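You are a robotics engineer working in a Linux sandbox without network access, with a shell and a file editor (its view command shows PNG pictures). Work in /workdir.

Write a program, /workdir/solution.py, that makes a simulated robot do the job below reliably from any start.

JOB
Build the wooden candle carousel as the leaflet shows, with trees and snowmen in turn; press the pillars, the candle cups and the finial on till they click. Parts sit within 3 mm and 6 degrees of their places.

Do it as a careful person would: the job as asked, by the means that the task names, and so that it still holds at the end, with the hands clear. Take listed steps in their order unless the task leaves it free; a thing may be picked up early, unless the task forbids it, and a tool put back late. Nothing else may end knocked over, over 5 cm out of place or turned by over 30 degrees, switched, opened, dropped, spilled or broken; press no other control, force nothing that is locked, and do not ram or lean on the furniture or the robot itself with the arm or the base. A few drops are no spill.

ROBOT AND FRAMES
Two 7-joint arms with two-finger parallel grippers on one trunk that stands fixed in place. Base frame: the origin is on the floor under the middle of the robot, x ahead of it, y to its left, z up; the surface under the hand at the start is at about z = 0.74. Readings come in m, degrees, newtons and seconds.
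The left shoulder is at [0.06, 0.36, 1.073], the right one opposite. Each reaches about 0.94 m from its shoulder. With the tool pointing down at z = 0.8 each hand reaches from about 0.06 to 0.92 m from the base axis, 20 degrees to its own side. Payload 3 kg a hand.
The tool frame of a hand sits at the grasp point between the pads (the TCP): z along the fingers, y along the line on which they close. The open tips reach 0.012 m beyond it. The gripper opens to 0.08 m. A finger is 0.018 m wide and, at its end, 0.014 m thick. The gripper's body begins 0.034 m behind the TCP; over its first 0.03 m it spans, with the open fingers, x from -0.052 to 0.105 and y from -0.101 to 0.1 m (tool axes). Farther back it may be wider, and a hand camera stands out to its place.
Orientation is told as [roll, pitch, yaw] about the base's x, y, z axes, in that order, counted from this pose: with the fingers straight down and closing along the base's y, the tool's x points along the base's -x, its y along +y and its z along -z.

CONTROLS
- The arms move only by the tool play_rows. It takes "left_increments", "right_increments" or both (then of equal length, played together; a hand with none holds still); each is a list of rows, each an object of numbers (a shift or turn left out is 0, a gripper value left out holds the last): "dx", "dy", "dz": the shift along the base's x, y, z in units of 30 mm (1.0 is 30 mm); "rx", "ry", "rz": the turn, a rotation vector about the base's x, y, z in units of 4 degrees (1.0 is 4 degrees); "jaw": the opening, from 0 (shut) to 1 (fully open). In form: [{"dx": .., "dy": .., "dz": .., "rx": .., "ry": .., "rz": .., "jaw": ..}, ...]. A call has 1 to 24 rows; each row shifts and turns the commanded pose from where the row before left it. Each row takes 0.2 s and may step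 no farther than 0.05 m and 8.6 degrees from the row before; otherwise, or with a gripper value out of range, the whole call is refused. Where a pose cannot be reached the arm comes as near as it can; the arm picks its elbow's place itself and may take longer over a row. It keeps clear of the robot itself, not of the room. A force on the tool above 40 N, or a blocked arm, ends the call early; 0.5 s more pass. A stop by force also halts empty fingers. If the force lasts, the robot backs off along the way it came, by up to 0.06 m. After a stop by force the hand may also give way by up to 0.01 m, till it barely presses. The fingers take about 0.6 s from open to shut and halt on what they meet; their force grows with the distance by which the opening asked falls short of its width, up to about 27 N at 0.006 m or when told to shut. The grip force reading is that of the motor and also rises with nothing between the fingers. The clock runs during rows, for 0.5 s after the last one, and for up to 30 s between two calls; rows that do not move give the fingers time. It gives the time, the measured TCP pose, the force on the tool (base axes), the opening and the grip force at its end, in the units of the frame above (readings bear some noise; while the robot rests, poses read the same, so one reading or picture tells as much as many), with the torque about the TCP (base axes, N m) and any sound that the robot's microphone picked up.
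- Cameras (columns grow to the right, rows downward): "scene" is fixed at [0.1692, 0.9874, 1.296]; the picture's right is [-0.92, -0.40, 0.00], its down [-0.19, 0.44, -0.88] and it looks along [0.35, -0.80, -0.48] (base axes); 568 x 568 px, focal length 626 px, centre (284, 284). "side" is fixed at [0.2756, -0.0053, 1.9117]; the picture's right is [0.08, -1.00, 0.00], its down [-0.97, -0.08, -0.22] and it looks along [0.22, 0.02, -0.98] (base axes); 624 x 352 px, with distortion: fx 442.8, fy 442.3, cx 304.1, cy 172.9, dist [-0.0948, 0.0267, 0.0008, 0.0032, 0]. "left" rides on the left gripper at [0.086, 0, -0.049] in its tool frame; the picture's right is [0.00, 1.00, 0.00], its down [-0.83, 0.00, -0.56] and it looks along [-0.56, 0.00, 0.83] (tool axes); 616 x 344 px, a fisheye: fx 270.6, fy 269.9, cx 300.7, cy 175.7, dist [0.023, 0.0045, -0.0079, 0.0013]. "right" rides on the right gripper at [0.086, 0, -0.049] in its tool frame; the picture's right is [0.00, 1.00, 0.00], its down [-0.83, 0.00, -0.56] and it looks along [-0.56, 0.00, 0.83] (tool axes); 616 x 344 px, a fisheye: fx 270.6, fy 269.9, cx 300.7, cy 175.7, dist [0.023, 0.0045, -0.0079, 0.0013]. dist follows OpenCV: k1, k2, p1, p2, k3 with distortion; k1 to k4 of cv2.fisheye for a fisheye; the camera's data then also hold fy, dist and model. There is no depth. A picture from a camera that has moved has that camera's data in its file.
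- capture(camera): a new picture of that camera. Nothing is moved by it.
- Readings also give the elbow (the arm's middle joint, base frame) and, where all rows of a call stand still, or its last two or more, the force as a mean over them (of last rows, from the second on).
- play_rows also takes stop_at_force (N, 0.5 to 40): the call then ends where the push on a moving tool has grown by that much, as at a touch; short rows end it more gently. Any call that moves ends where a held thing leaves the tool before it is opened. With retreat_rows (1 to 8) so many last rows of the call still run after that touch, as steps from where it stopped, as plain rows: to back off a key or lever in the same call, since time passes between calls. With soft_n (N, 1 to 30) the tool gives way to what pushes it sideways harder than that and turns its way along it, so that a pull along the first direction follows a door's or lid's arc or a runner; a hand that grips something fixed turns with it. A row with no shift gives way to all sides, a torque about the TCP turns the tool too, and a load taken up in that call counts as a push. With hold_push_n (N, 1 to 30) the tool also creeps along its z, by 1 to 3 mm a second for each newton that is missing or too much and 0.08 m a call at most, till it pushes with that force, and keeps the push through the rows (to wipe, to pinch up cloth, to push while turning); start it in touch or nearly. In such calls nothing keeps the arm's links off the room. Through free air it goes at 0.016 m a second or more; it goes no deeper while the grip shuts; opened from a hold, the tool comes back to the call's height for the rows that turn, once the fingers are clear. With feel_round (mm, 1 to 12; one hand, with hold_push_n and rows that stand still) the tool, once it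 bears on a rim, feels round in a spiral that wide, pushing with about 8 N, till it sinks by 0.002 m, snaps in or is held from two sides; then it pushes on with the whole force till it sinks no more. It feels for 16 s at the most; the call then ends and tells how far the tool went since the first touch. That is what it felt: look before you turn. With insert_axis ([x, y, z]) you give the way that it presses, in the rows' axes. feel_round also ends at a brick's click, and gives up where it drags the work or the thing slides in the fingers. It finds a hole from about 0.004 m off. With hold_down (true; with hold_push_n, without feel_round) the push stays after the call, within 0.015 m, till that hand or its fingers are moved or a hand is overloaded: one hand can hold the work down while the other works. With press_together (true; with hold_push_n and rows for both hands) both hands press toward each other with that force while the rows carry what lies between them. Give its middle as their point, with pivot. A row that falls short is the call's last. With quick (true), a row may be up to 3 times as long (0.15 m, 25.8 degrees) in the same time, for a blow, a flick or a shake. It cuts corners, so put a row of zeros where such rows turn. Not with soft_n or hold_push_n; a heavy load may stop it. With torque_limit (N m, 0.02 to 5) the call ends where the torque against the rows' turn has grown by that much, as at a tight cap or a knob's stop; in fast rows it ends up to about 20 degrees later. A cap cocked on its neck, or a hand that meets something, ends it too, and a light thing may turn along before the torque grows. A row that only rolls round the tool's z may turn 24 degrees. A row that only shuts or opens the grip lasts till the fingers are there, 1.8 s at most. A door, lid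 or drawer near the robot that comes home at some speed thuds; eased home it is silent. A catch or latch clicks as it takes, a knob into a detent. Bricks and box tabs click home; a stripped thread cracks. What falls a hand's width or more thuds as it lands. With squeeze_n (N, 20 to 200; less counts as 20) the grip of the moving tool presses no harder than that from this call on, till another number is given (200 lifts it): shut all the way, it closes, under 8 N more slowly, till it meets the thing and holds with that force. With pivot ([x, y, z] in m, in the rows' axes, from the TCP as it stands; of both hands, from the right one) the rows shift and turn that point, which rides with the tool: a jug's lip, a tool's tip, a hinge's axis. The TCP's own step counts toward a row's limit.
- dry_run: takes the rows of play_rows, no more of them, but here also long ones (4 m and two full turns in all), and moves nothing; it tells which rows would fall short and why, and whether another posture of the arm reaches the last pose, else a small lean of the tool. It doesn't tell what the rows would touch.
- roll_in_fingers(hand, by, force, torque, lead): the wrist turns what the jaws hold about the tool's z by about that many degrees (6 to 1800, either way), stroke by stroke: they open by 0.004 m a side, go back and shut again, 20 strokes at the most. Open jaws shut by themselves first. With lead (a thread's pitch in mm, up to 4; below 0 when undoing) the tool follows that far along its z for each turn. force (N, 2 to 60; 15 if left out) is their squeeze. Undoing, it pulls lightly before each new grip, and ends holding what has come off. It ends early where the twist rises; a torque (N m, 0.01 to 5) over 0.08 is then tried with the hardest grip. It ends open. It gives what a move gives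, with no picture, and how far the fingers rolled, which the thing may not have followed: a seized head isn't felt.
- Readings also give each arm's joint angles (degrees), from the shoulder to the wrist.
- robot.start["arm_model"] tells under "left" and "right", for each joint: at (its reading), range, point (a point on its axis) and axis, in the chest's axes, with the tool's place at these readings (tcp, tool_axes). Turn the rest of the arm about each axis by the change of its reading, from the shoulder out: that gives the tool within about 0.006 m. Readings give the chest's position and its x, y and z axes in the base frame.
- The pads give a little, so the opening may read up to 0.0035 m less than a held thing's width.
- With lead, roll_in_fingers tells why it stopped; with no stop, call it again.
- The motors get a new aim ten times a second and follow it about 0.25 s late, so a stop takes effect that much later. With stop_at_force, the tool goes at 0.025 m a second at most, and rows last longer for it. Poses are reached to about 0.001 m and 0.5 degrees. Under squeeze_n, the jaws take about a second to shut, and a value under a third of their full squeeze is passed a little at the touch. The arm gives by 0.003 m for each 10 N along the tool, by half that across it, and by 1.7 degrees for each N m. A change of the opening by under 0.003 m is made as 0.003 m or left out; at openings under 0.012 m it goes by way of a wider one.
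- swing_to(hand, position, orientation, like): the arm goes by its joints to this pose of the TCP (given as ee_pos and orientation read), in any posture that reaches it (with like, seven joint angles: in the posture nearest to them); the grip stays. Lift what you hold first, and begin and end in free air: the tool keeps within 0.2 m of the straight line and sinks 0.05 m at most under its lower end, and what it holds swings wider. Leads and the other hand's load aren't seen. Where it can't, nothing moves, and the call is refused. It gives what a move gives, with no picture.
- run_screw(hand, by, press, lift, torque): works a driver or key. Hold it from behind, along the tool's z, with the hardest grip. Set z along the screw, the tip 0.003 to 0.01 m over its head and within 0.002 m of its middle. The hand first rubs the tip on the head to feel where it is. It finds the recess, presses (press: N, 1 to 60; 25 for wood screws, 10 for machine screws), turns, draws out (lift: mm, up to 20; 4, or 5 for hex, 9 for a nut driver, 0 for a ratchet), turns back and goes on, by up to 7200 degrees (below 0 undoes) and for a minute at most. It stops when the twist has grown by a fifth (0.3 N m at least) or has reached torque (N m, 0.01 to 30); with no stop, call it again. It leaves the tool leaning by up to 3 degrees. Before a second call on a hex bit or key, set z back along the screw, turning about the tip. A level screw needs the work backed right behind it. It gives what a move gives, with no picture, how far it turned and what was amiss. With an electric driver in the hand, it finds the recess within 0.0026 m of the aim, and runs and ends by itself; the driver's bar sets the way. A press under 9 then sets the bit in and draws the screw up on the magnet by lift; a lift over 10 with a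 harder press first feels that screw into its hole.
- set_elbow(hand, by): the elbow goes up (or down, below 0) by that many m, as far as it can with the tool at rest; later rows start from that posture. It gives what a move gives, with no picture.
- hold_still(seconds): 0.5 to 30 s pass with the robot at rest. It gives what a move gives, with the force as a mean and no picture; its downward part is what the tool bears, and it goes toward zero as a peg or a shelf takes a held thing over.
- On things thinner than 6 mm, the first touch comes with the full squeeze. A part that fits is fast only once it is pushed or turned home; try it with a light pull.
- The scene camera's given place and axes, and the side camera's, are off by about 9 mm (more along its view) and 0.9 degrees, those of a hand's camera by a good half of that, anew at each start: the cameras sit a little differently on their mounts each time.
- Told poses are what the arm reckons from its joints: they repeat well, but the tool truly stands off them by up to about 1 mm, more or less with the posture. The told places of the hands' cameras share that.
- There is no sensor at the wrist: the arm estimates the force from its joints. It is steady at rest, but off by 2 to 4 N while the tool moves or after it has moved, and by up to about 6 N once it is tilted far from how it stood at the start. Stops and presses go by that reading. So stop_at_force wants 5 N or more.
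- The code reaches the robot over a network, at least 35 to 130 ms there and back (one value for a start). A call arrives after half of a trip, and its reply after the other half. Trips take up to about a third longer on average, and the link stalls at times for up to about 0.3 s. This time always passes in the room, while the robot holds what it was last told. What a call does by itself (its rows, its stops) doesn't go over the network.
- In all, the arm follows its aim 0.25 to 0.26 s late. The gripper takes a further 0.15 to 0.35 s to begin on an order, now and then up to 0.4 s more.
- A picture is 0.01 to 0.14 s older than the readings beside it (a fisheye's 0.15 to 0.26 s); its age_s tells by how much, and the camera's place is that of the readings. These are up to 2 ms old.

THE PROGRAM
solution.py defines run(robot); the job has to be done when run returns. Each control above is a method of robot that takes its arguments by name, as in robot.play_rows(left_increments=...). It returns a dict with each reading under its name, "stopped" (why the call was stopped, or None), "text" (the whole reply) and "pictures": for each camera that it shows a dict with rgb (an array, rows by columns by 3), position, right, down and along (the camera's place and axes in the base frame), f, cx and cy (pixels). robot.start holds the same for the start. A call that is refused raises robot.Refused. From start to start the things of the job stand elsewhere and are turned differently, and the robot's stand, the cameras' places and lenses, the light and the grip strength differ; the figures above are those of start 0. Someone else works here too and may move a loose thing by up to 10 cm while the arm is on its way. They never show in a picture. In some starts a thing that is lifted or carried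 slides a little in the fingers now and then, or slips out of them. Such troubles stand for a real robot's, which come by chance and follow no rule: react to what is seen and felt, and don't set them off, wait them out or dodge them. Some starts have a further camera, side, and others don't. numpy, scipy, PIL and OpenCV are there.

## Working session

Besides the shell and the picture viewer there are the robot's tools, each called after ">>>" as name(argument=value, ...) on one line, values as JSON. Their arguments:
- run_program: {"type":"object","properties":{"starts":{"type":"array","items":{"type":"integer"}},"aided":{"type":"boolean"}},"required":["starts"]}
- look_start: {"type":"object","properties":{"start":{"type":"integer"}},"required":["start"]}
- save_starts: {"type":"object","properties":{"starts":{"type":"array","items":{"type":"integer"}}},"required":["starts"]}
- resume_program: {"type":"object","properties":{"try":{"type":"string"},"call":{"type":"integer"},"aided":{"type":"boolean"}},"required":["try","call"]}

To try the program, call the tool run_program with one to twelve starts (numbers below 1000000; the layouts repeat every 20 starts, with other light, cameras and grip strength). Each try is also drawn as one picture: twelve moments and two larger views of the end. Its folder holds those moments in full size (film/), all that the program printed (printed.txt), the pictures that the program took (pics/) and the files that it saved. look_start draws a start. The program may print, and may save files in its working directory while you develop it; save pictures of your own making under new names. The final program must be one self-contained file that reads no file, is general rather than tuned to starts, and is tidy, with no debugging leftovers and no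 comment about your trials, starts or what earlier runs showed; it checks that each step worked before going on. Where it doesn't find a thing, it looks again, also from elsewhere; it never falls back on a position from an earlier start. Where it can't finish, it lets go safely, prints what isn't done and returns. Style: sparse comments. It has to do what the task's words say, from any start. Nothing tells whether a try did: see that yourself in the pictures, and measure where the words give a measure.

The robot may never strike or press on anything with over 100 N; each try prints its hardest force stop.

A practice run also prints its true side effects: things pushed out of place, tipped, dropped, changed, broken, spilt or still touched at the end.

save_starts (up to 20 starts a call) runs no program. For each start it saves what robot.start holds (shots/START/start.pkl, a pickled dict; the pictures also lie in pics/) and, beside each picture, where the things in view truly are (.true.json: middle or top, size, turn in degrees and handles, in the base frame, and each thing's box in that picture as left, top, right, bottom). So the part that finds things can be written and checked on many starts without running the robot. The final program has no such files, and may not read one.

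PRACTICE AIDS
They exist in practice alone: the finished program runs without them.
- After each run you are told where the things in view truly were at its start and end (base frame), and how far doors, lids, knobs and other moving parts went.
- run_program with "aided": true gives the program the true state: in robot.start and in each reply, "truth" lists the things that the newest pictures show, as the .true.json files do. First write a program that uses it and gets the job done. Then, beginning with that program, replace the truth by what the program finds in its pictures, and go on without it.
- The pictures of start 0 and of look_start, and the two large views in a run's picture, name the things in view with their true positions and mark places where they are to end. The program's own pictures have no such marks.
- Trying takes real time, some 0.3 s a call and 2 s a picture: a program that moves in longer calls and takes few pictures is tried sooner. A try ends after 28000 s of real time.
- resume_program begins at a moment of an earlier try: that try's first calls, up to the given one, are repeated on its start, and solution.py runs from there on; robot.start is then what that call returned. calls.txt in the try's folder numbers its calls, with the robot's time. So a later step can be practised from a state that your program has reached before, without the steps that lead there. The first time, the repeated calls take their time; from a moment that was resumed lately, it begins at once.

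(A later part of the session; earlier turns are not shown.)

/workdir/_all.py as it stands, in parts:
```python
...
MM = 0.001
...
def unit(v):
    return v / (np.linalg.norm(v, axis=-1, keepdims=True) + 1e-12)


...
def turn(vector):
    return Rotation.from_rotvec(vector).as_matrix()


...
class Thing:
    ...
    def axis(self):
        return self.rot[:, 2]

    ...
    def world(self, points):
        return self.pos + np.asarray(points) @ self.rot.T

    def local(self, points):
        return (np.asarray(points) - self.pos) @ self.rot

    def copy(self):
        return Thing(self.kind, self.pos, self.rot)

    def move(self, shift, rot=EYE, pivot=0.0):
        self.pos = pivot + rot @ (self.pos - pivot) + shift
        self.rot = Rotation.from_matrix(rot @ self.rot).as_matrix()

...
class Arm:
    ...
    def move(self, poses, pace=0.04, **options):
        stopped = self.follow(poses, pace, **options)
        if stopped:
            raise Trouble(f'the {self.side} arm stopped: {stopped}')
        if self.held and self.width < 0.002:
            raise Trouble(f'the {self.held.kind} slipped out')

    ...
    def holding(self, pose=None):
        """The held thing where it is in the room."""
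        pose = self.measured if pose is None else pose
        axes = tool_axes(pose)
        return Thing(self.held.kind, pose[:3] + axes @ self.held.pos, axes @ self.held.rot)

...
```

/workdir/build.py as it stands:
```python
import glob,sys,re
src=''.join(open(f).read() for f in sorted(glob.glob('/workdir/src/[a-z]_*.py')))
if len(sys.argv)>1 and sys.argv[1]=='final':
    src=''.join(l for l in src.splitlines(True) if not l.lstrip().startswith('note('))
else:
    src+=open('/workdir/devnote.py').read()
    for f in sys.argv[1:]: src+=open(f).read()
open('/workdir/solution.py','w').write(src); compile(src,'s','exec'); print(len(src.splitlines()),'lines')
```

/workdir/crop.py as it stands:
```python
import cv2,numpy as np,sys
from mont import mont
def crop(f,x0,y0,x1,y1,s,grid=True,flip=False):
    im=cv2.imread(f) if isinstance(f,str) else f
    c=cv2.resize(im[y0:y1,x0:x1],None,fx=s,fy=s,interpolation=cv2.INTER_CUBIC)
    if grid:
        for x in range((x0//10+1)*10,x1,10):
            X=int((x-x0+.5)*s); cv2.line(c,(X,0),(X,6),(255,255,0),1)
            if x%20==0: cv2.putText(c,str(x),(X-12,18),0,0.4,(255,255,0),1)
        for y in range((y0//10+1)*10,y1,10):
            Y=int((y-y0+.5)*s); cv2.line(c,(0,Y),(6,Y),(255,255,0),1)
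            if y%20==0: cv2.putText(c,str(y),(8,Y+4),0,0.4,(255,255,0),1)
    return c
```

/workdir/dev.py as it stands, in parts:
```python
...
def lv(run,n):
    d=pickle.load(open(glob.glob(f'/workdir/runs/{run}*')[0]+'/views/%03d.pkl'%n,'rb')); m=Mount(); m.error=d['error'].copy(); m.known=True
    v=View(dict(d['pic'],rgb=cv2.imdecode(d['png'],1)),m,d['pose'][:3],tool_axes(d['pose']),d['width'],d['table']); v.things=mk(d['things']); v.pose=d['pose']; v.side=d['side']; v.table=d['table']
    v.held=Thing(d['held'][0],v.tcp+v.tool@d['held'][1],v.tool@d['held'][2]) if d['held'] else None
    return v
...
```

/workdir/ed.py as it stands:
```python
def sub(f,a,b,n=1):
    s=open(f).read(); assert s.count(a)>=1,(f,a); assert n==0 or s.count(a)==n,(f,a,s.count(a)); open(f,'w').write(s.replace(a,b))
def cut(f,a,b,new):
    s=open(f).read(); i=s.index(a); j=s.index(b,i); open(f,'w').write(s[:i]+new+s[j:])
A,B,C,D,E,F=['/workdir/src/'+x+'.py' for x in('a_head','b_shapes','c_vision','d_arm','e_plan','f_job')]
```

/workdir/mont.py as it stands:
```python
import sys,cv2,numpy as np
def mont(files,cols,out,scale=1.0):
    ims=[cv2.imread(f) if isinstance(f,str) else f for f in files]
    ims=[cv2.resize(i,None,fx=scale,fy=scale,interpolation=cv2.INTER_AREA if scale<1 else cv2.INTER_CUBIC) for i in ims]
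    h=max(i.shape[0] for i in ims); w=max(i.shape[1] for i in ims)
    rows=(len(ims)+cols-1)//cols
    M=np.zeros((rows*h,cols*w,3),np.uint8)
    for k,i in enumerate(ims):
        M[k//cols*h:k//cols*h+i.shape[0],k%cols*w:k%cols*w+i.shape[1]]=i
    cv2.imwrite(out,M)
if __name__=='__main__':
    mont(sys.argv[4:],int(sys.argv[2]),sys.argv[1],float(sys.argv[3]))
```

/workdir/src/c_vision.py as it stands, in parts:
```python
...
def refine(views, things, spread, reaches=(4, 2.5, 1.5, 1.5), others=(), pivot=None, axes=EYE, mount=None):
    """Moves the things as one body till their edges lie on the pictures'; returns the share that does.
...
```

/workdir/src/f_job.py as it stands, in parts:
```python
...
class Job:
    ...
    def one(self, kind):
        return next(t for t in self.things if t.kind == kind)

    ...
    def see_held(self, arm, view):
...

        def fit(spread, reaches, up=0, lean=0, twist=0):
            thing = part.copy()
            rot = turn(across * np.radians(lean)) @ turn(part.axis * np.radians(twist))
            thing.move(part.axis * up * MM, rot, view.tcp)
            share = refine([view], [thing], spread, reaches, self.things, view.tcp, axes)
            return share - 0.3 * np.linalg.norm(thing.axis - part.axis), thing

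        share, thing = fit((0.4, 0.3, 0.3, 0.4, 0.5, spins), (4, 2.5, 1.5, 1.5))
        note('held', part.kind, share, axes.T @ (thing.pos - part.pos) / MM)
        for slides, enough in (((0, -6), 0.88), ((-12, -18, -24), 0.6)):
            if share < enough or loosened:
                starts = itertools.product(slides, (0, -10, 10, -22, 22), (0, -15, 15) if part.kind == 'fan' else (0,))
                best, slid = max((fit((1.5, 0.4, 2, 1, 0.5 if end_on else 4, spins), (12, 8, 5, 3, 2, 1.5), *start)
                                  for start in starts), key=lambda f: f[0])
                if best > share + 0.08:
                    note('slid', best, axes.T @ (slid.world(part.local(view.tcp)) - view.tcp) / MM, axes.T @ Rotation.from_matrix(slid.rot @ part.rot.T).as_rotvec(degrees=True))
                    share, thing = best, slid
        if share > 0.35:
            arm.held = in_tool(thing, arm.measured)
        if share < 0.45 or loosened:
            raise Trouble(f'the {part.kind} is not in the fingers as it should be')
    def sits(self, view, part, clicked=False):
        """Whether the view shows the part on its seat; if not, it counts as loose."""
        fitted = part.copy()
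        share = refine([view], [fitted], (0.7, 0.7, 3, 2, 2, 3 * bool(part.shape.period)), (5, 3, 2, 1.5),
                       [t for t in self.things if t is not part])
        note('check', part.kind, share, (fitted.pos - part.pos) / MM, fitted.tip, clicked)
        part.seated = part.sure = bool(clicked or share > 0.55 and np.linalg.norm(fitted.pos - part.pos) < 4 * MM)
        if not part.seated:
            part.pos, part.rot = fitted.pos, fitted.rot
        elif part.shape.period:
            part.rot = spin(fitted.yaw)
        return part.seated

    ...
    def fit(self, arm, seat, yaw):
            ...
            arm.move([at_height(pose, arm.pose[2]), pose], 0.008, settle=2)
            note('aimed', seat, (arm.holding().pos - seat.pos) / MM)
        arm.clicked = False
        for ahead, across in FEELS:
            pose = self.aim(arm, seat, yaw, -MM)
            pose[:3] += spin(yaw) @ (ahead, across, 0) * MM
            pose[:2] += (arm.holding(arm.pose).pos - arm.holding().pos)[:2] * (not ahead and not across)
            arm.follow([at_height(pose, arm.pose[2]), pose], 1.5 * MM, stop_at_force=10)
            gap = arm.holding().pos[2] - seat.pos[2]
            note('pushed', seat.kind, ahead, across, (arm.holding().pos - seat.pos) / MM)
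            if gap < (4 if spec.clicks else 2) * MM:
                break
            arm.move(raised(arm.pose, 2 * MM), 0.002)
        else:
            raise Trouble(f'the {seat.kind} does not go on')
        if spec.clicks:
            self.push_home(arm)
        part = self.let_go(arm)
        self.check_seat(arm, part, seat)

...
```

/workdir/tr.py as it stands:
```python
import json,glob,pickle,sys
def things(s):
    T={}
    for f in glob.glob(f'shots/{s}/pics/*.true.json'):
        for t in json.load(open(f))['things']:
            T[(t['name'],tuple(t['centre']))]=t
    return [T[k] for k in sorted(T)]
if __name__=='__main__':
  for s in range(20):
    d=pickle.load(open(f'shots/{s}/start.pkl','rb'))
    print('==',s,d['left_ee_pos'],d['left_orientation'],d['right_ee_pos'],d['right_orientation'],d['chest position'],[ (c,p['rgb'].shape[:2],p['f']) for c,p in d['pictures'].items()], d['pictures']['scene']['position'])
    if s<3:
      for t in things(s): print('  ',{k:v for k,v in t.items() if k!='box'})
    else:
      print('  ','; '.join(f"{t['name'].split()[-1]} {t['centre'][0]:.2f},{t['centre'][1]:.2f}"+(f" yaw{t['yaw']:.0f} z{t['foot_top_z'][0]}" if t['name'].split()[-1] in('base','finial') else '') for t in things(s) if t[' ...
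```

```bash
cd /workdir && awk '$1>244 && $1<330' runs/014_start203/log.txt | grep -v "dry" | cut -c1-260 | head -40; echo; awk '$1>823 && $1<862' runs/014_start204/log.txt | grep -v dry | cut -c1-260 | head -30
```

```text
245.0   play l 0 elbow [420.5 658.5 1101.1|-0.2 0.2 -0.2] F [-1.10 -1.20 0.50] w24.6 q [-34 -15 -5 130 -1 65 -39]   [left hand out of reach, approached as far as the arm can]
245.8   play r 0 elbow [419.6 -659.5 1100.4|-0.1 0.2 0.0] F [0.90 0.60 -0.90] w60.1 q [-16 -16 -22 130 -7 65 -34]   [right hand out of reach, approached as far as the arm can]
245.8 move cost 0.5 right <tree 734.0 -238.4 739.9 tip0.0 0.0> pick [734.0 -238.4 772.9|0.0 -36.0 96.0] -> <tree 614.2 111.9 774.0 tip0.0 0.0> place [614.2 111.9 807.0|0.0 -36.0 96.0]
246.8   play r 0 elbow [419.6 -659.5 1100.4|-0.1 0.2 0.0] F [0.80 0.40 -0.70] w60.1 q [-16 -16 -22 130 -7 65 -34]   [right hand out of reach, approached as far as the arm can]
252.1   play r 24  [734.3 -238.2 832.7|-0.1 -35.9 96.2] F [-0.80 -0.10 1.20] w38.0 q [3 44 -1 91 45 57 -123]   
252.1 picture 30
252.1 at pick 0.87 <tree 734.0 -238.4 739.9 tip0.0 0.0> <tree 733.2 -238.4 740.4 tip0.0 0.0>
254.2   play r 7  [733.4 -238.4 784.8|-0.1 -35.9 96.2] F [-0.40 -1.20 -0.30] w38.0 q [3 50 1 89 46 54 -125]   
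256.2   play r 7 {'stop_at_force': 8} [733.1 -238.2 773.4|-0.1 -35.9 96.2] F [-0.80 -0.60 0.70] w38.0 q [2 51 1 88 46 53 -126]   
257.3   play r 1  [733.1 -238.2 773.3|-0.1 -35.9 96.2] F [-0.60 -0.60 0.70] w21.8 q [2 51 1 88 46 53 -126]   
259.1   play r 6  [733.1 -238.2 793.5|-0.1 -35.9 96.2] F [0.20 -2.50 1.10] w21.8 q [2 49 1 89 45 54 -124]   
259.1 picture 31
259.1 held tree 0.90 [-0.02 0.83 0.13]
264.7   play r 24  [614.9 112.1 856.7|-0.3 -35.5 96.4] F [1.20 0.10 -0.50] w21.8 q [28 42 10 95 46 34 -98]   
264.7 picture 32
264.7 turn -1.42 [0.93 0.90 0.87] <turntable 611.3 143.6 764.9 tip0.0 2.7>
264.7 track 0.85 <base 611.4 143.2 740.5 tip0.0 83.2 S>
267.5   play r 9  [613.3 112.8 819.6|-0.3 -35.4 96.4] F [1.50 0.70 -0.10] w21.2 q [29 46 10 93 48 32 -102]   
267.5 aimed <tree 612.8 111.6 772.9 tip0.0 0.0> [-0.10 0.59 13.91]
267.5 picture 33
267.5 turn 0.35 [0.93 0.88 0.90] <turntable 611.4 143.9 763.8 tip0.0 3.0>
267.5 track 0.90 <base 611.5 143.1 739.2 tip0.0 83.2 S>
269.0   play r 3  [614.1 112.0 816.5|-0.3 -35.4 96.4] F [1.40 0.00 -0.50] w21.2 q [29 47 10 93 48 32 -102]   
269.0 aimed <tree 613.1 111.9 771.8 tip0.0 0.0> [0.38 -0.53 11.84]
272.0   play r 12 {'stop_at_force': 10} [614.2 111.5 808.9|-0.4 -35.5 96.4] F [0.80 0.30 -0.50] w21.0 q [28 48 11 93 49 31 -102] stopped in row 12 (right hand): the force on the tool changed by as mu  
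272.0 pushed tree 0 0 [0.52 -0.97 4.24]
272.9   play r 2  [612.6 112.5 810.2|-0.3 -35.4 96.4] F [1.10 -0.30 -1.80] w21.0 q [29 47 11 93 48 31 -102]   
275.2   play r 9 {'stop_at_force': 10} [613.3 114.1 809.9|0.3 -35.1 95.9] F [0.20 -0.50 0.50] w21.0 q [29 48 10 92 48 32 -101] stopped in row 8 (right hand): the force on the tool changed by as muc  
275.2 pushed tree 1.20 0 [-0.69 1.37 5.25]
276.1   play r 2  [612.6 114.6 811.5|0.3 -35.1 95.9] F [0.40 -0.70 -0.20] w21.0 q [29 47 10 93 48 32 -101]   
278.5   play r 10 {'stop_at_force': 10} [614.1 111.6 808.8|0.1 -35.5 95.6] F [0.20 0.40 1.30] w21.0 q [28 48 11 93 48 31 -102] stopped in row 9 (right hand): the force on the tool changed by as muc  
278.5 pushed tree -1.20 0 [0.18 -0.89 4.15]
279.4   play r 2  [613.3 112.1 810.0|0.1 -35.5 95.6] F [0.20 1.30 1.20] w21.0 q [28 47 11 93 48 31 -102]   
281.7   play r 8 {'stop_at_force': 10} [612.5 112.2 808.9|0.1 -35.5 96.1] F [1.40 -0.90 2.50] w21.0 q [28 48 11 93 48 31 -102] stopped in row 8 (right hand): the force on the tool changed by as muc  
281.7 pushed tree 0 1.20 [-1.42 -0.30 4.25]
282.6   play r 2  [612.7 113.1 809.6|0.1 -35.5 96.1] F [0.80 -0.40 0.30] w21.0 q [28 48 11 93 48 31 -102]   
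285.0   play r 9 {'stop_at_force': 10} [615.6 112.6 809.1|0.1 -35.6 96.1] F [1.60 0.20 1.40] w21.0 q [28 48 11 92 48 32 -101] stopped in row 9 (right hand): the force on the tool changed by as muc  
285.0 pushed tree 0 -1.20 [1.68 0.16 4.45]
285.9   play r 2  [615.3 113.5 810.1|0.1 -35.5 96.1] F [1.50 -0.40 0.10] w21.0 q [28 48 11 92 48 32 -101]   
288.4   play r 10 {'stop_at_force': 10} [613.8 114.2 810.2|-0.5 -35.1 96.4] F [2.00 -1.50 1.70] w21.0 q [28 48 11 93 47 31 -101] stopped in row 10 (right hand): the force on the tool changed by as mu  

823.2   play r 4  [420.9 -659.2 1099.3|0.3 -0.2 -0.1] F [-0.70 -1.00 -0.80] w28.2 q [-23 -15 -16 131 -4 64 -36]   
824.1   play r 0 elbow [420.9 -659.2 1099.2|0.3 -0.2 -0.1] F [-0.70 -0.90 -0.80] w28.2 q [-23 -15 -16 131 -4 64 -36]   [right hand out of reach, approached as far as the arm can]
824.1 move cost 0.4 left <candle 570.7 -72.7 747.1 tip0.0 0.0> pick [570.7 -72.7 795.1|0.0 -8.0 -156.0] -> <candle 688.8 136.4 776.0 tip0.0 0.0> place [688.8 136.4 824.0|0.0 -8.0 -168.0]
830.3   play l 24  [570.4 -73.3 974.7|0.3 -8.1 -156.0] F [-0.80 0.20 -0.10] w28.2 q [15 31 29 93 -8 63 -112]   
832.8   play l 6  [569.9 -73.6 855.6|0.3 -8.1 -156.0] F [0.20 0.80 -0.20] w28.2 q [16 41 26 96 -12 51 -110]   
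833.9   play l 0 elbow [570.1 -73.9 855.6|0.3 -8.1 -156.0] F [-0.60 0.50 0.70] w28.2 q [25 39 16 96 -4 50 -116]   [left hand out of reach, approached as far as the arm can]
833.9 picture 102
833.9 at pick 0.95 <candle 570.7 -72.7 747.1 tip0.0 0.0> <candle 568.0 -72.6 747.9 tip0.0 0.0>
836.0   play l 7  [567.9 -72.2 807.5|0.0 -7.7 -155.9] F [-0.40 0.50 2.10] w28.2 q [26 44 15 96 -5 46 -115]   
838.0   play l 7 {'stop_at_force': 8} [567.9 -72.4 795.6|0.0 -7.7 -155.9] F [0.60 -1.50 2.20] w28.2 q [26 45 15 95 -6 44 -115]   
839.1   play l 1  [567.9 -72.4 795.5|0.0 -7.7 -155.9] F [0.60 -1.40 2.00] w13.2 q [26 45 15 95 -6 44 -115]   
840.9   play l 6  [568.1 -72.6 815.7|0.0 -7.7 -155.9] F [1.20 -1.00 -0.10] w13.2 q [25 43 16 96 -6 46 -115]   
840.9 picture 103
840.9 held candle 0.97 [0.28 -0.38 0.32]
842.0   play l 0 elbow [568.1 -72.6 815.5|0.0 -7.7 -155.9] F [1.50 -1.10 -0.30] w13.2 q [25 43 16 96 -6 46 -115]   [left hand out of reach, approached as far as the arm can]
846.0   play l 17  [688.9 136.0 876.5|-0.2 -7.7 -167.8] F [-0.30 -1.10 0.60] w13.2 q [7 38 14 93 -6 57 -146]   
846.8   play l 0 elbow [688.9 135.9 876.5|-0.2 -7.7 -168.3] F [0.00 -0.70 0.10] w13.2 q [7 38 14 92 -6 57 -146]   [left hand out of reach, approached as far as the arm can]
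846.8 picture 104
846.8 held candle 0.84 [-0.29 0.12 0.15]
846.8 slid 0.94 [0.19 -0.02 2.92] [0.40 4.45 -0.03]
846.8 track 0.87 <base 601.8 119.9 742.2 tip0.0 11.1 S>
850.3   play l 11  [688.5 137.3 840.8|0.1 -12.0 -167.9] F [0.60 0.10 0.00] w13.2 q [6 44 15 89 -5 59 -147]   
850.3 aimed <candle 688.2 136.8 778.5 tip0.0 0.0> [0.24 0.44 17.95]
850.3 picture 105
850.3 held candle 0.99 [-0.00 -0.00 0.02]
850.3 track 0.84 <base 601.9 119.9 742.6 tip0.0 11.1 S>
851.8   play l 3  [688.7 137.2 838.5|0.1 -12.0 -167.9] F [1.20 0.20 0.40] w13.2 q [6 44 15 89 -5 59 -147]   
851.8 aimed <candle 688.3 136.9 778.9 tip0.0 0.0> [0.36 0.32 15.25]
855.0   play l 13 {'stop_at_force': 10} [688.6 136.6 825.9|0.1 -11.8 -167.9] F [0.80 1.80 9.20] w13.2 q [6 45 15 89 -5 58 -147]   
855.0 pushed candle 0 0 [0.41 -0.25 2.65]
```

```bash
cd /workdir && awk '$1>647 && $1<680' runs/014_start212/log.txt | grep -v "dry" | cut -c1-260 | head -14; echo; awk '$1>981 && $1<1000' runs/014_start213/log.txt | grep -v dry | cut -c1-260 | head -16; echo;  awk '$1>248 && $1<275' runs/014_start200/log.txt | grep -v dry | cut -c1-260 | head -16; cat sv.py
```

```text
648.6   play r 0 elbow [468.4 272.9 928.4|0.2 -7.8 0.0] F [-0.90 0.30 -0.40] w33.8 q [47 44 15 76 -20 58 69]   [right hand out of reach, approached as far as the arm can]
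648.6 move cost 0.5 right <cup 535.8 -278.7 739.9 tip0.0 0.0> pick [535.8 -278.7 769.5|0.0 -16.0 108.0] -> <cup 521.3 139.9 759.9 tip0.0 0.0> place [521.3 139.9 789.5|0.0 -16.0 96.0]
649.6   play r 0 elbow [468.4 272.9 928.4|0.2 -7.8 0.0] F [-0.80 0.40 -0.40] w33.8 q [47 44 15 76 -20 58 69]   [right hand out of reach, approached as far as the arm can]
654.9   play r 23  [535.8 -279.3 829.7|-0.3 -16.3 108.1] F [0.80 -0.50 0.60] w36.9 q [-4 17 11 137 25 31 -124]   
654.9 picture 76
654.9 at pick 0.90 <cup 535.8 -278.7 739.9 tip0.0 0.0> <cup 536.0 -280.5 739.5 tip0.0 0.0>
657.1   play r 7  [536.4 -281.1 781.9|-0.2 -16.2 108.1] F [0.30 2.10 0.50] w36.9 q [-5 25 12 136 26 26 -126]   
659.1   play r 7 {'stop_at_force': 8} [536.2 -280.4 769.3|-0.2 -16.2 108.1] F [-0.10 1.00 -0.20] w36.9 q [-5 27 12 135 27 24 -127]   
660.5   play r 1  [536.2 -280.5 769.3|-0.2 -16.2 108.1] F [-0.20 1.00 -0.30] w0.0 q [-5 27 12 135 27 24 -127]   
660.5 TROUBLE the cup was missed
661.3   play l 1  [420.8 659.8 1099.7|0.1 0.3 0.1] F [-0.10 -1.50 -0.20] w33.8 q [-40 -15 0 130 0 64 -40]   
662.7   play r 1  [536.3 -280.4 769.3|-0.2 -16.2 108.1] F [-0.20 1.00 -0.20] w30.0 q [-5 27 12 135 27 24 -127]   
666.1   play r 14  [536.7 -280.4 1002.1|0.0 -16.2 108.1] F [0.80 1.30 -0.50] w30.0 q [-6 -4 10 134 20 56 -116]   
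670.8   play r 20  [426.0 -379.9 1087.1|0.1 10.0 0.2] F [1.10 -0.60 0.40] w80.0 q [-25 -28 20 141 8 76 -11]   

982.4   play l 0 elbow [486.5 151.0 951.2|0.3 -15.6 -76.1] F [-2.10 1.00 0.00] w27.8 q [12 -5 13 147 26 30 -73]   [left hand out of reach, approached as far as the arm can]
982.4 move cost 0.8 left <fan 496.2 428.6 740.4 tip0.0 5.9> pick [496.2 428.6 775.3|0.0 8.0 12.0] -> <fan 499.2 105.3 914.3 tip0.0 -49.6> place [499.2 105.3 949.2|0.0 8.0 12.0]
983.3   play l 0 elbow [486.4 151.1 951.2|0.3 -15.6 -76.1] F [-2.10 1.00 0.10] w27.8 q [12 -5 13 147 26 30 -73]   [left hand out of reach, approached as far as the arm can]
987.9   play l 20  [495.9 428.5 835.6|-0.1 8.2 12.0] F [-1.00 1.70 2.10] w37.8 q [-15 12 6 143 -1 33 4]   
987.9 picture 121
987.9 at pick 0.86 <fan 496.2 428.6 740.4 tip0.0 5.9> <fan 496.4 428.8 740.8 tip0.0 5.8>
989.9   play l 6  [496.0 428.2 787.5|-0.1 8.2 12.0] F [-1.90 1.10 2.60] w37.8 q [-15 20 5 142 -3 27 5]   
991.8   play l 7 {'stop_at_force': 8} [496.9 428.9 776.2|-0.1 8.2 12.0] F [-1.80 0.30 3.10] w37.8 q [-14 22 5 141 -3 25 5]   
993.0   play l 1  [496.9 428.9 776.3|-0.1 8.2 12.0] F [-1.90 0.20 3.10] w23.0 q [-14 22 5 141 -3 25 5]   
994.5   play l 6  [496.6 428.6 796.3|-0.1 8.2 12.0] F [-1.30 2.30 -0.20] w0.0 q [-15 18 5 142 -2 28 5] stopped in row 6 (left hand): the held thing left the tool; the comman  
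994.5 TROUBLE the left arm stopped: stopped in row 6 (left hand): the held thing left the tool; the commanded pose is now the measured one
995.6   play l 1  [496.5 428.7 796.2|-0.1 8.2 12.0] F [-1.20 2.30 -0.40] w30.0 q [-15 18 5 142 -2 28 5]   
998.8   play l 13  [496.3 428.3 1001.8|-0.1 8.1 12.0] F [-1.30 0.20 0.90] w30.0 q [-15 -9 6 138 2 59 2]   
999.5   play r 1  [420.8 -659.8 1100.0|0.0 0.0 0.1] F [2.00 -3.40 0.60] w28.1 q [-14 -16 -24 130 -7 65 -34]   

248.2   play l 23  [419.9 659.3 1099.9|0.1 -0.3 -0.4] F [-0.40 0.00 -0.70] w24.5 q [-17 -16 -21 131 -6 64 -35]   
249.0   play l 0 elbow [419.9 659.2 1099.8|0.1 -0.3 -0.4] F [-0.40 -0.10 -0.70] w24.5 q [-17 -16 -21 131 -6 64 -35]   [left hand out of reach, approached as far as the arm can]
249.9   play r 0 elbow [419.0 -659.6 1099.9|0.0 -0.1 0.1] F [0.40 -1.70 0.90] w60.1 q [-24 -16 -14 131 -4 64 -37]   [right hand out of reach, approached as far as the arm can]
249.9 move cost 0.4 right <tree 685.6 -359.4 740.3 tip0.0 0.0> pick [685.6 -359.4 773.3|0.0 -36.0 120.0] -> <tree 556.2 -12.5 773.3 tip0.0 0.0> place [556.2 -12.5 806.3|0.0 -36.0 120.0]
250.9   play r 0 elbow [419.0 -659.6 1099.9|0.0 -0.1 0.1] F [0.30 -1.60 0.80] w60.1 q [-24 -16 -14 131 -4 64 -37]   [right hand out of reach, approached as far as the arm can]
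256.3   play r 24  [685.5 -359.9 832.9|-0.1 -35.9 120.3] F [-2.90 -2.90 0.70] w38.2 q [-8 44 1 88 28 73 -143]   
257.3   play r 2  [685.5 -360.0 833.2|-0.1 -35.8 120.3] F [-2.70 -3.00 0.60] w38.2 q [-8 44 1 89 28 73 -142]   
257.3 picture 30
257.3 at pick 0.93 <tree 685.6 -359.4 740.3 tip0.0 0.0> <tree 685.6 -359.1 740.3 tip0.0 0.0>
259.5   play r 7  [685.3 -359.7 785.2|-0.1 -35.9 120.3] F [-0.50 -2.50 1.00] w38.2 q [-9 49 2 87 28 70 -144]   
261.5   play r 7 {'stop_at_force': 8} [684.9 -359.4 773.3|-0.1 -35.9 120.3] F [-0.60 -2.00 0.20] w38.2 q [-9 51 2 87 28 69 -144]   
262.7   play r 1  [684.9 -359.3 773.3|-0.1 -35.9 120.3] F [-0.70 -2.00 0.20] w22.0 q [-9 51 2 87 28 69 -144]   
264.5   play r 6  [685.1 -359.2 793.1|-0.1 -35.9 120.3] F [-1.80 -2.50 -1.40] w22.0 q [-9 48 2 88 28 70 -144]   
264.5 picture 31
264.5 held tree 0.86 [-0.42 0.44 0.49]
267.2   play r 23  [640.5 -238.5 881.6|-0.1 -35.7 120.3] F [-0.80 -2.70 -0.90] w0.0 q [-1 31 5 104 32 66 -136] stopped in row 8 (right hand): the held thing left the tool; the comma  
"""sv.py run n n n ... : montage of logged views with the believed things drawn"""
from dev import *
run=sys.argv[1]; ims=[]; box=eval(os.environ.get('BOX','(150,30,460,344)')); sc=float(os.environ.get('S',1.3))
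for n in sys.argv[2:]:
    raw=n.endswith('r'); v=lv(run,int(n.rstrip('r')))
    th=([v.held] if v.held else [])+v.things
    im=crop(v.rgb[...,::-1].copy(),*box,sc,grid=False) if raw or not th else draw(v,th,sc,box=box)
    cv2.putText(im,n,(5,15),0,.5,(0,0,255),2); ims.append(im)
mont(ims,int(os.environ.get('C',4)),'v/a.jpg')
```

```bash
cd /workdir && awk '$1>991' runs/014_start209/log.txt | grep -vE "dry|play" | cut -c1-220 | head -30; BOX="(230,150,380,300)" S=2.4 C=3 python3 sv.py 014_start209 124 125r 125 126r 126 127 >/dev/null; grep -h "finial" runs/01[014]*/log.txt | grep -E " move |pushed" | cut -c1-200 | awk '{ if ($2=="move") printf "\n%s", $0; else printf " P%s", $8}' | sed 's/pick.*|0.0 \(-*[0-9.]*\) .* -> .*|0.0 \(-*[0-9.]*\) [^ ]*/pitch \1 \2/'
```

```text
992.0 move cost 0.4 left <finial 515.9 225.1 750.1 tip83.1 68.8> pick [524.8 248.2 757.6|0.0 -24.0 -111.2] -> <finial 529.5 54.2 948.4 tip0.0 0.0> place [525.9 51.6 973.9|0.0 59.1 -144.0]
996.5 picture 124
996.5 at pick 0.90 <finial 515.9 225.1 750.1 tip83.1 68.8> <finial 516.0 224.8 750.3 tip84.3 68.7>
1003.8 picture 125
1003.8 held finial 0.19 [-0.04 0.03 0.00]
1003.8 slid 0.81 [2.52 0.71 -1.46] [0.14 9.97 0.01]
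1011.4 picture 126
1011.4 held finial 0.89 [-1.75 0.12 -0.00]
1011.4 track 0.82 <base 529.2 54.6 741.4 tip0.0 83.6 S>
1014.3 aimed <finial 529.2 54.3 947.9 tip0.0 0.0> [-0.26 -0.56 14.05]
1014.3 picture 127
1014.3 held finial 0.98 [-0.22 0.32 0.12]
1014.3 track 0.79 <base 529.4 54.5 741.4 tip0.0 83.6 S>
1016.0 aimed <finial 529.4 54.2 947.9 tip0.0 0.0> [-0.44 0.19 11.52]
1018.0 pushed finial 0 0 [0.77 -0.72 9.02]
1021.2 pushed finial 1.20 0 [-1.07 -0.76 9.40]
1024.5 pushed finial -1.20 0 [0.57 1.21 9.00]
1028.0 pushed finial 0 1.20 [1.25 -1.38 9.10]
1031.3 pushed finial 0 -1.20 [-0.63 0.79 8.90]
1034.5 pushed finial 2.40 0 [-2.63 -1.21 9.60]
1039.0 pushed finial -2.40 0 [2.92 1.18 0.71]
1046.7 picture 128
1046.7 track 0.76 <base 529.6 54.5 741.7 tip0.0 83.3 S>
1046.7 check finial 0.98 [-0.07 -0.20 -1.86] 0.69 True

1057.0 move cost 9.5 right <finial 392.5 235.5 750.1 tip83.8 -93.1> pitch 32.0 30.8
1087.9 move cost 0.4 right <finial 387.8 -7.4 749.8 tip84.9 -45.7> pitch -24.0 60.9 P8.60] P8.80] P0.21] Pfinial Pfinial Pfinial Pfinial Pfinial Pfinial Pfinial Pfinial
990.3 move cost 0.7 left <finial 634.0 404.1 750.4 tip84.4 130.4> pitch -30.0 54.4 P0.82]
1113.1 move cost 1.6 left <finial 493.0 295.3 750.7 tip83.9 110.5> pitch -24.0 59.9 P1.59]
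1057.0 move cost 0.9 right <finial 542.4 245.1 749.9 tip83.8 179.3> pitch -24.0 59.8 P1.34]
230.2 move cost 1.6 left <finial 562.9 238.5 749.7 tip84.1 -1.4> pitch -24.0 -24.9
1029.3 move cost 0.3 left <finial 668.5 288.0 749.8 tip85.0 44.7> pitch -24.0 61.0 P0.83]
1087.1 move cost 2.5 left <finial 484.4 322.3 750.5 tip84.1 116.8> pitch -24.0 60.1 P1.16]
1251.3 move cost 4.0 left <finial 387.6 83.2 750.9 tip85.6 26.9> pitch 16.0 16.6
1280.0 move cost 0.4 left <finial 600.6 382.2 750.2 tip85.3 90.0> pitch -30.0 55.3 P10.16] P10.54] P10.04] P10.16] P10.14] P10.44] P1.04]
202.6 move cost 8.5 left <finial 786.3 138.2 749.2 tip83.5 -112.5> pick [779.6 122.0 756.3|0.0 -16.0 37.5] -> None place [0 0 0|0 0 0] open 42
214.0 move cost 3.3 left <finial 656.5 181.3 749.8 tip84.1 165.5> pitch 0.0 -0.9
1043.9 move cost 0.3 left <finial 527.7 247.4 750.1 tip85.0 44.9> pitch -30.0 55.0 P1.17]
194.3 move cost 2.0 left <finial 802.2 161.6 750.0 tip84.3 -154.2> pitch -16.0 -16.7
1021.0 move cost 0.5 left <finial 580.3 223.1 749.7 tip85.2 90.1> pitch -24.0 61.2 P1.36]
1009.6 move cost 3.5 right <finial 437.2 160.0 750.4 tip83.9 -39.5> pitch 32.0 30.9
1038.4 move cost 0.4 right <finial 427.5 12.8 750.6 tip85.0 -44.9> pitch -30.0 55.0 P1.39]
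1086.1 move cost 0.4 left <finial 427.1 390.2 749.4 tip84.0 37.5> pitch -30.0 54.0 P-0.07]
992.0 move cost 0.4 left <finial 515.9 225.1 750.1 tip83.1 68.8> pitch -24.0 59.1 P9.02] P9.40] P9.00] P9.10] P8.90] P9.60] P0.71]
195.9 move cost 8.4 left <finial 787.0 139.2 749.9 tip83.7 -112.6> pick [780.3 123.0 756.3|0.0 -16.0 37.4] -> None place [0 0 0|0 0 0] open 42
```

View /workdir/v/a.jpg

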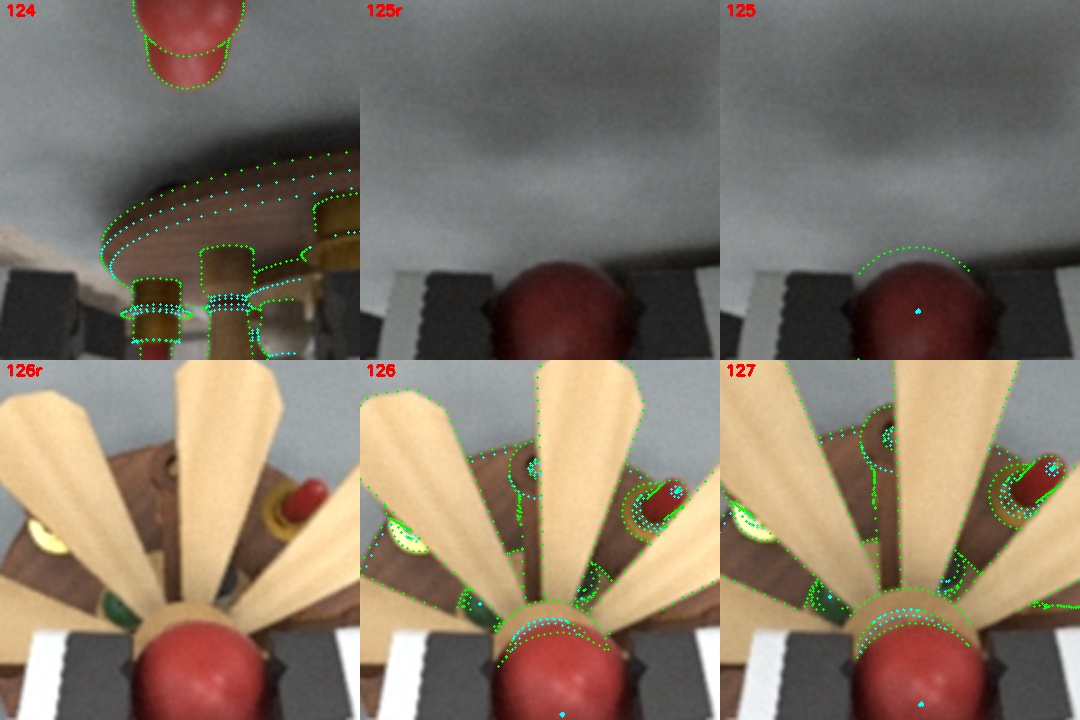

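```bash
cd /workdir && cat > t28.py <<'E'
from dev import *
def test(run,n):
    v=lv(run,n); part=v.held; across=v.tool[:,1]; axes=np.c_[np.cross(across,part.axis),across,part.axis]
    print(run,n,'end_on',round(abs(part.axis@unit(v.tcp-v.eye)),3))
    for lean in (0,-10,10,-22,22):
        t=part.copy(); t.move(0,turn(across*np.radians(lean)),v.tcp)
        s=refine([v],[t],(1.5,.4,2,1,.5,0),(12,8,5,3,2,1.5),v.things,v.tcp,axes)
        print('  ',lean,round(s,2),fmt(axes.T@(t.world(part.local(v.tcp))-v.tcp)/MM), fmt(axes.T@(t.pos-part.pos)/MM))
test('014_start209',125)
import re
for run in ('011_start127','010_start116'):
    L=open(f'runs/{run}/log.txt').read().splitlines()
    for i,l in enumerate(L):
        if ' held finial' in l or (' slid ' in l and 'finial' in L[i-1]): print(run,L[i-1][:30] if 'held' in l else '',l)
E
python3 t28.py
```

```text
014_start209 125 end_on 0.999
   0 0.78 [2.07 0.63 -1.14] [2.07 0.68 -1.14]
   -10 0.64 [1.21 0.59 -2.04] [5.72 0.66 -2.54]
   10 0.87 [2.52 0.71 -1.46] [-1.85 0.77 -0.18]
   -22 0.42 [-0.41 0.68 -5.20] [9.57 0.65 -5.27]
   22 0.52 [2.94 0.75 -2.16] [-6.30 0.78 1.64]
011_start127 1265.3 picture 147 1265.3 held finial 0.78 [0.96 0.01 -0.30]
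011_start127  1265.3 slid 0.94 [2.51 0.01 0.68] [-0.01 2.55 -0.02]
011_start127 1291.5 picture 149 1291.5 held finial 0.64 [0.47 0.06 0.11]
011_start127  1291.5 slid 0.81 [1.13 -0.13 0.35] [0.05 10.13 0.00]
011_start127 1300.8 picture 150 1300.8 held finial 0.98 [-1.38 -0.09 -0.16]
011_start127 1303.6 picture 151 1303.6 held finial 1.00 [0.03 -0.17 -0.11]
```

```bash
cd /workdir && python3 - <<'E'
from ed import *
sub(F,'''                starts = itertools.product(slides, (0, -10, 10, -22, 22), (0, -15, 15) if part.kind == 'fan' else (0,))
''','''                starts = itertools.product(slides, leans, (0, -15, 15) if part.kind == 'fan' else (0,))
''')
sub(F,'''> 0.95

        def fit(''','''> 0.95
        leans = (0, -22, 22) if end_on else (0, -10, 10, -22, 22)

        def fit(''')
sub(F,'''            gap = arm.holding().pos[2] - seat.pos[2]
''','''            gap = (arm.holding().pos[2] - self.table) - (seat.pos[2] - self.one('base').pos[2])
''')
sub(F,"            if gap < (4 if spec.clicks else 2) * MM:\n","            if gap < 5 * MM:\n")
sub(F,'''        part.seated = part.sure = bool(clicked or share > 0.55 and np.linalg.norm(fitted.pos - part.pos) < 4 * MM)
''','''        off = fitted.pos - part.pos
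        part.seated = part.sure = bool(clicked or share > 0.55 and np.linalg.norm(off) < 4 * MM and off[2] < 2.8 * MM)
''')
E
python3 - <<'E'
import glob,re
# base z against table over time, and z of the seat checks
import pickle,numpy as np
for f in sorted(glob.glob('/workdir/runs/01[014]*/log.txt')):
    L=open(f).read().splitlines()
    tz=[float(l.split()[8]) for l in L if l.split()[1]=='calibrate']
    z=[float(l.split()[6]) for l in L if l.split()[1]=='track']
    c=[float(l.split()[6][:-1]) for l in L if l.split()[1]=='check' and l.endswith('False')]
    if z: print(f[14:26],tz,'track z %.1f..%.1f'%(min(z),max(z)),'check z %.1f..%.1f'%(min(c),max(c)))
E
```

```text
010_start116 [741.2, 741.0] track z 740.4..741.8 check z -0.7..1.3
010_start117 [741.3, 741.5] track z 740.2..742.1 check z -1.4..1.2
010_start118 [741.3, 742.3] track z 740.9..742.7 check z -1.8..1.5
010_start119 [741.1, 741.8] track z 740.4..742.5 check z -1.6..1.4
010_start128 [742.3, 742.7] track z 740.8..743.7 check z -1.1..1.5
010_start130 [741.9, 741.3] track z 740.5..742.4 check z -1.7..1.5
011_start116 [741.3, 740.8] track z 739.3..742.2 check z -1.0..1.3
011_start126 [741.4, 741.9] track z 741.0..742.4 check z -1.3..1.2
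011_start127 [741.7, 741.2] track z 739.1..742.5 check z -1.7..1.6
011_start133 [741.5, 741.5] track z 740.9..742.6 check z -0.9..1.2
011_start135 [741.3, 741.2] track z 740.0..742.2 check z -1.5..1.5
011_start138 [740.6, 741.3] track z 739.6..742.2 check z -1.2..1.3
014_start200 [740.5, 741.2] track z 740.9..741.0 check z -1.8..-1.8
014_start201 [741.7, 741.9] track z 740.4..742.8 check z -1.3..1.3
014_start202 [741.2, 742.2] track z 740.6..742.9 check z -1.4..1.5
014_start203 [740.5, 741.8] track z 739.2..741.8 check z -1.3..-1.3
014_start204 [739.9, 741.9] track z 739.3..742.8 check z -1.0..1.4
014_start205 [741.4, 740.7] track z 739.9..741.8 check z -1.2..1.8
014_start209 [741.4, 742.1] track z 740.9..742.4 check z -1.2..1.5
014_start211 [741.5, 741.5] track z 740.9..742.1 check z -0.8..1.2
014_start212 [740.1, 742.0] track z 738.6..742.3 check z -0.8..1.5
014_start213 [741.4, 741.5] track z 741.0..742.2 check z -1.8..1.2
```

```bash
cd /workdir && python3 build.py
```

```text
2013 lines
```

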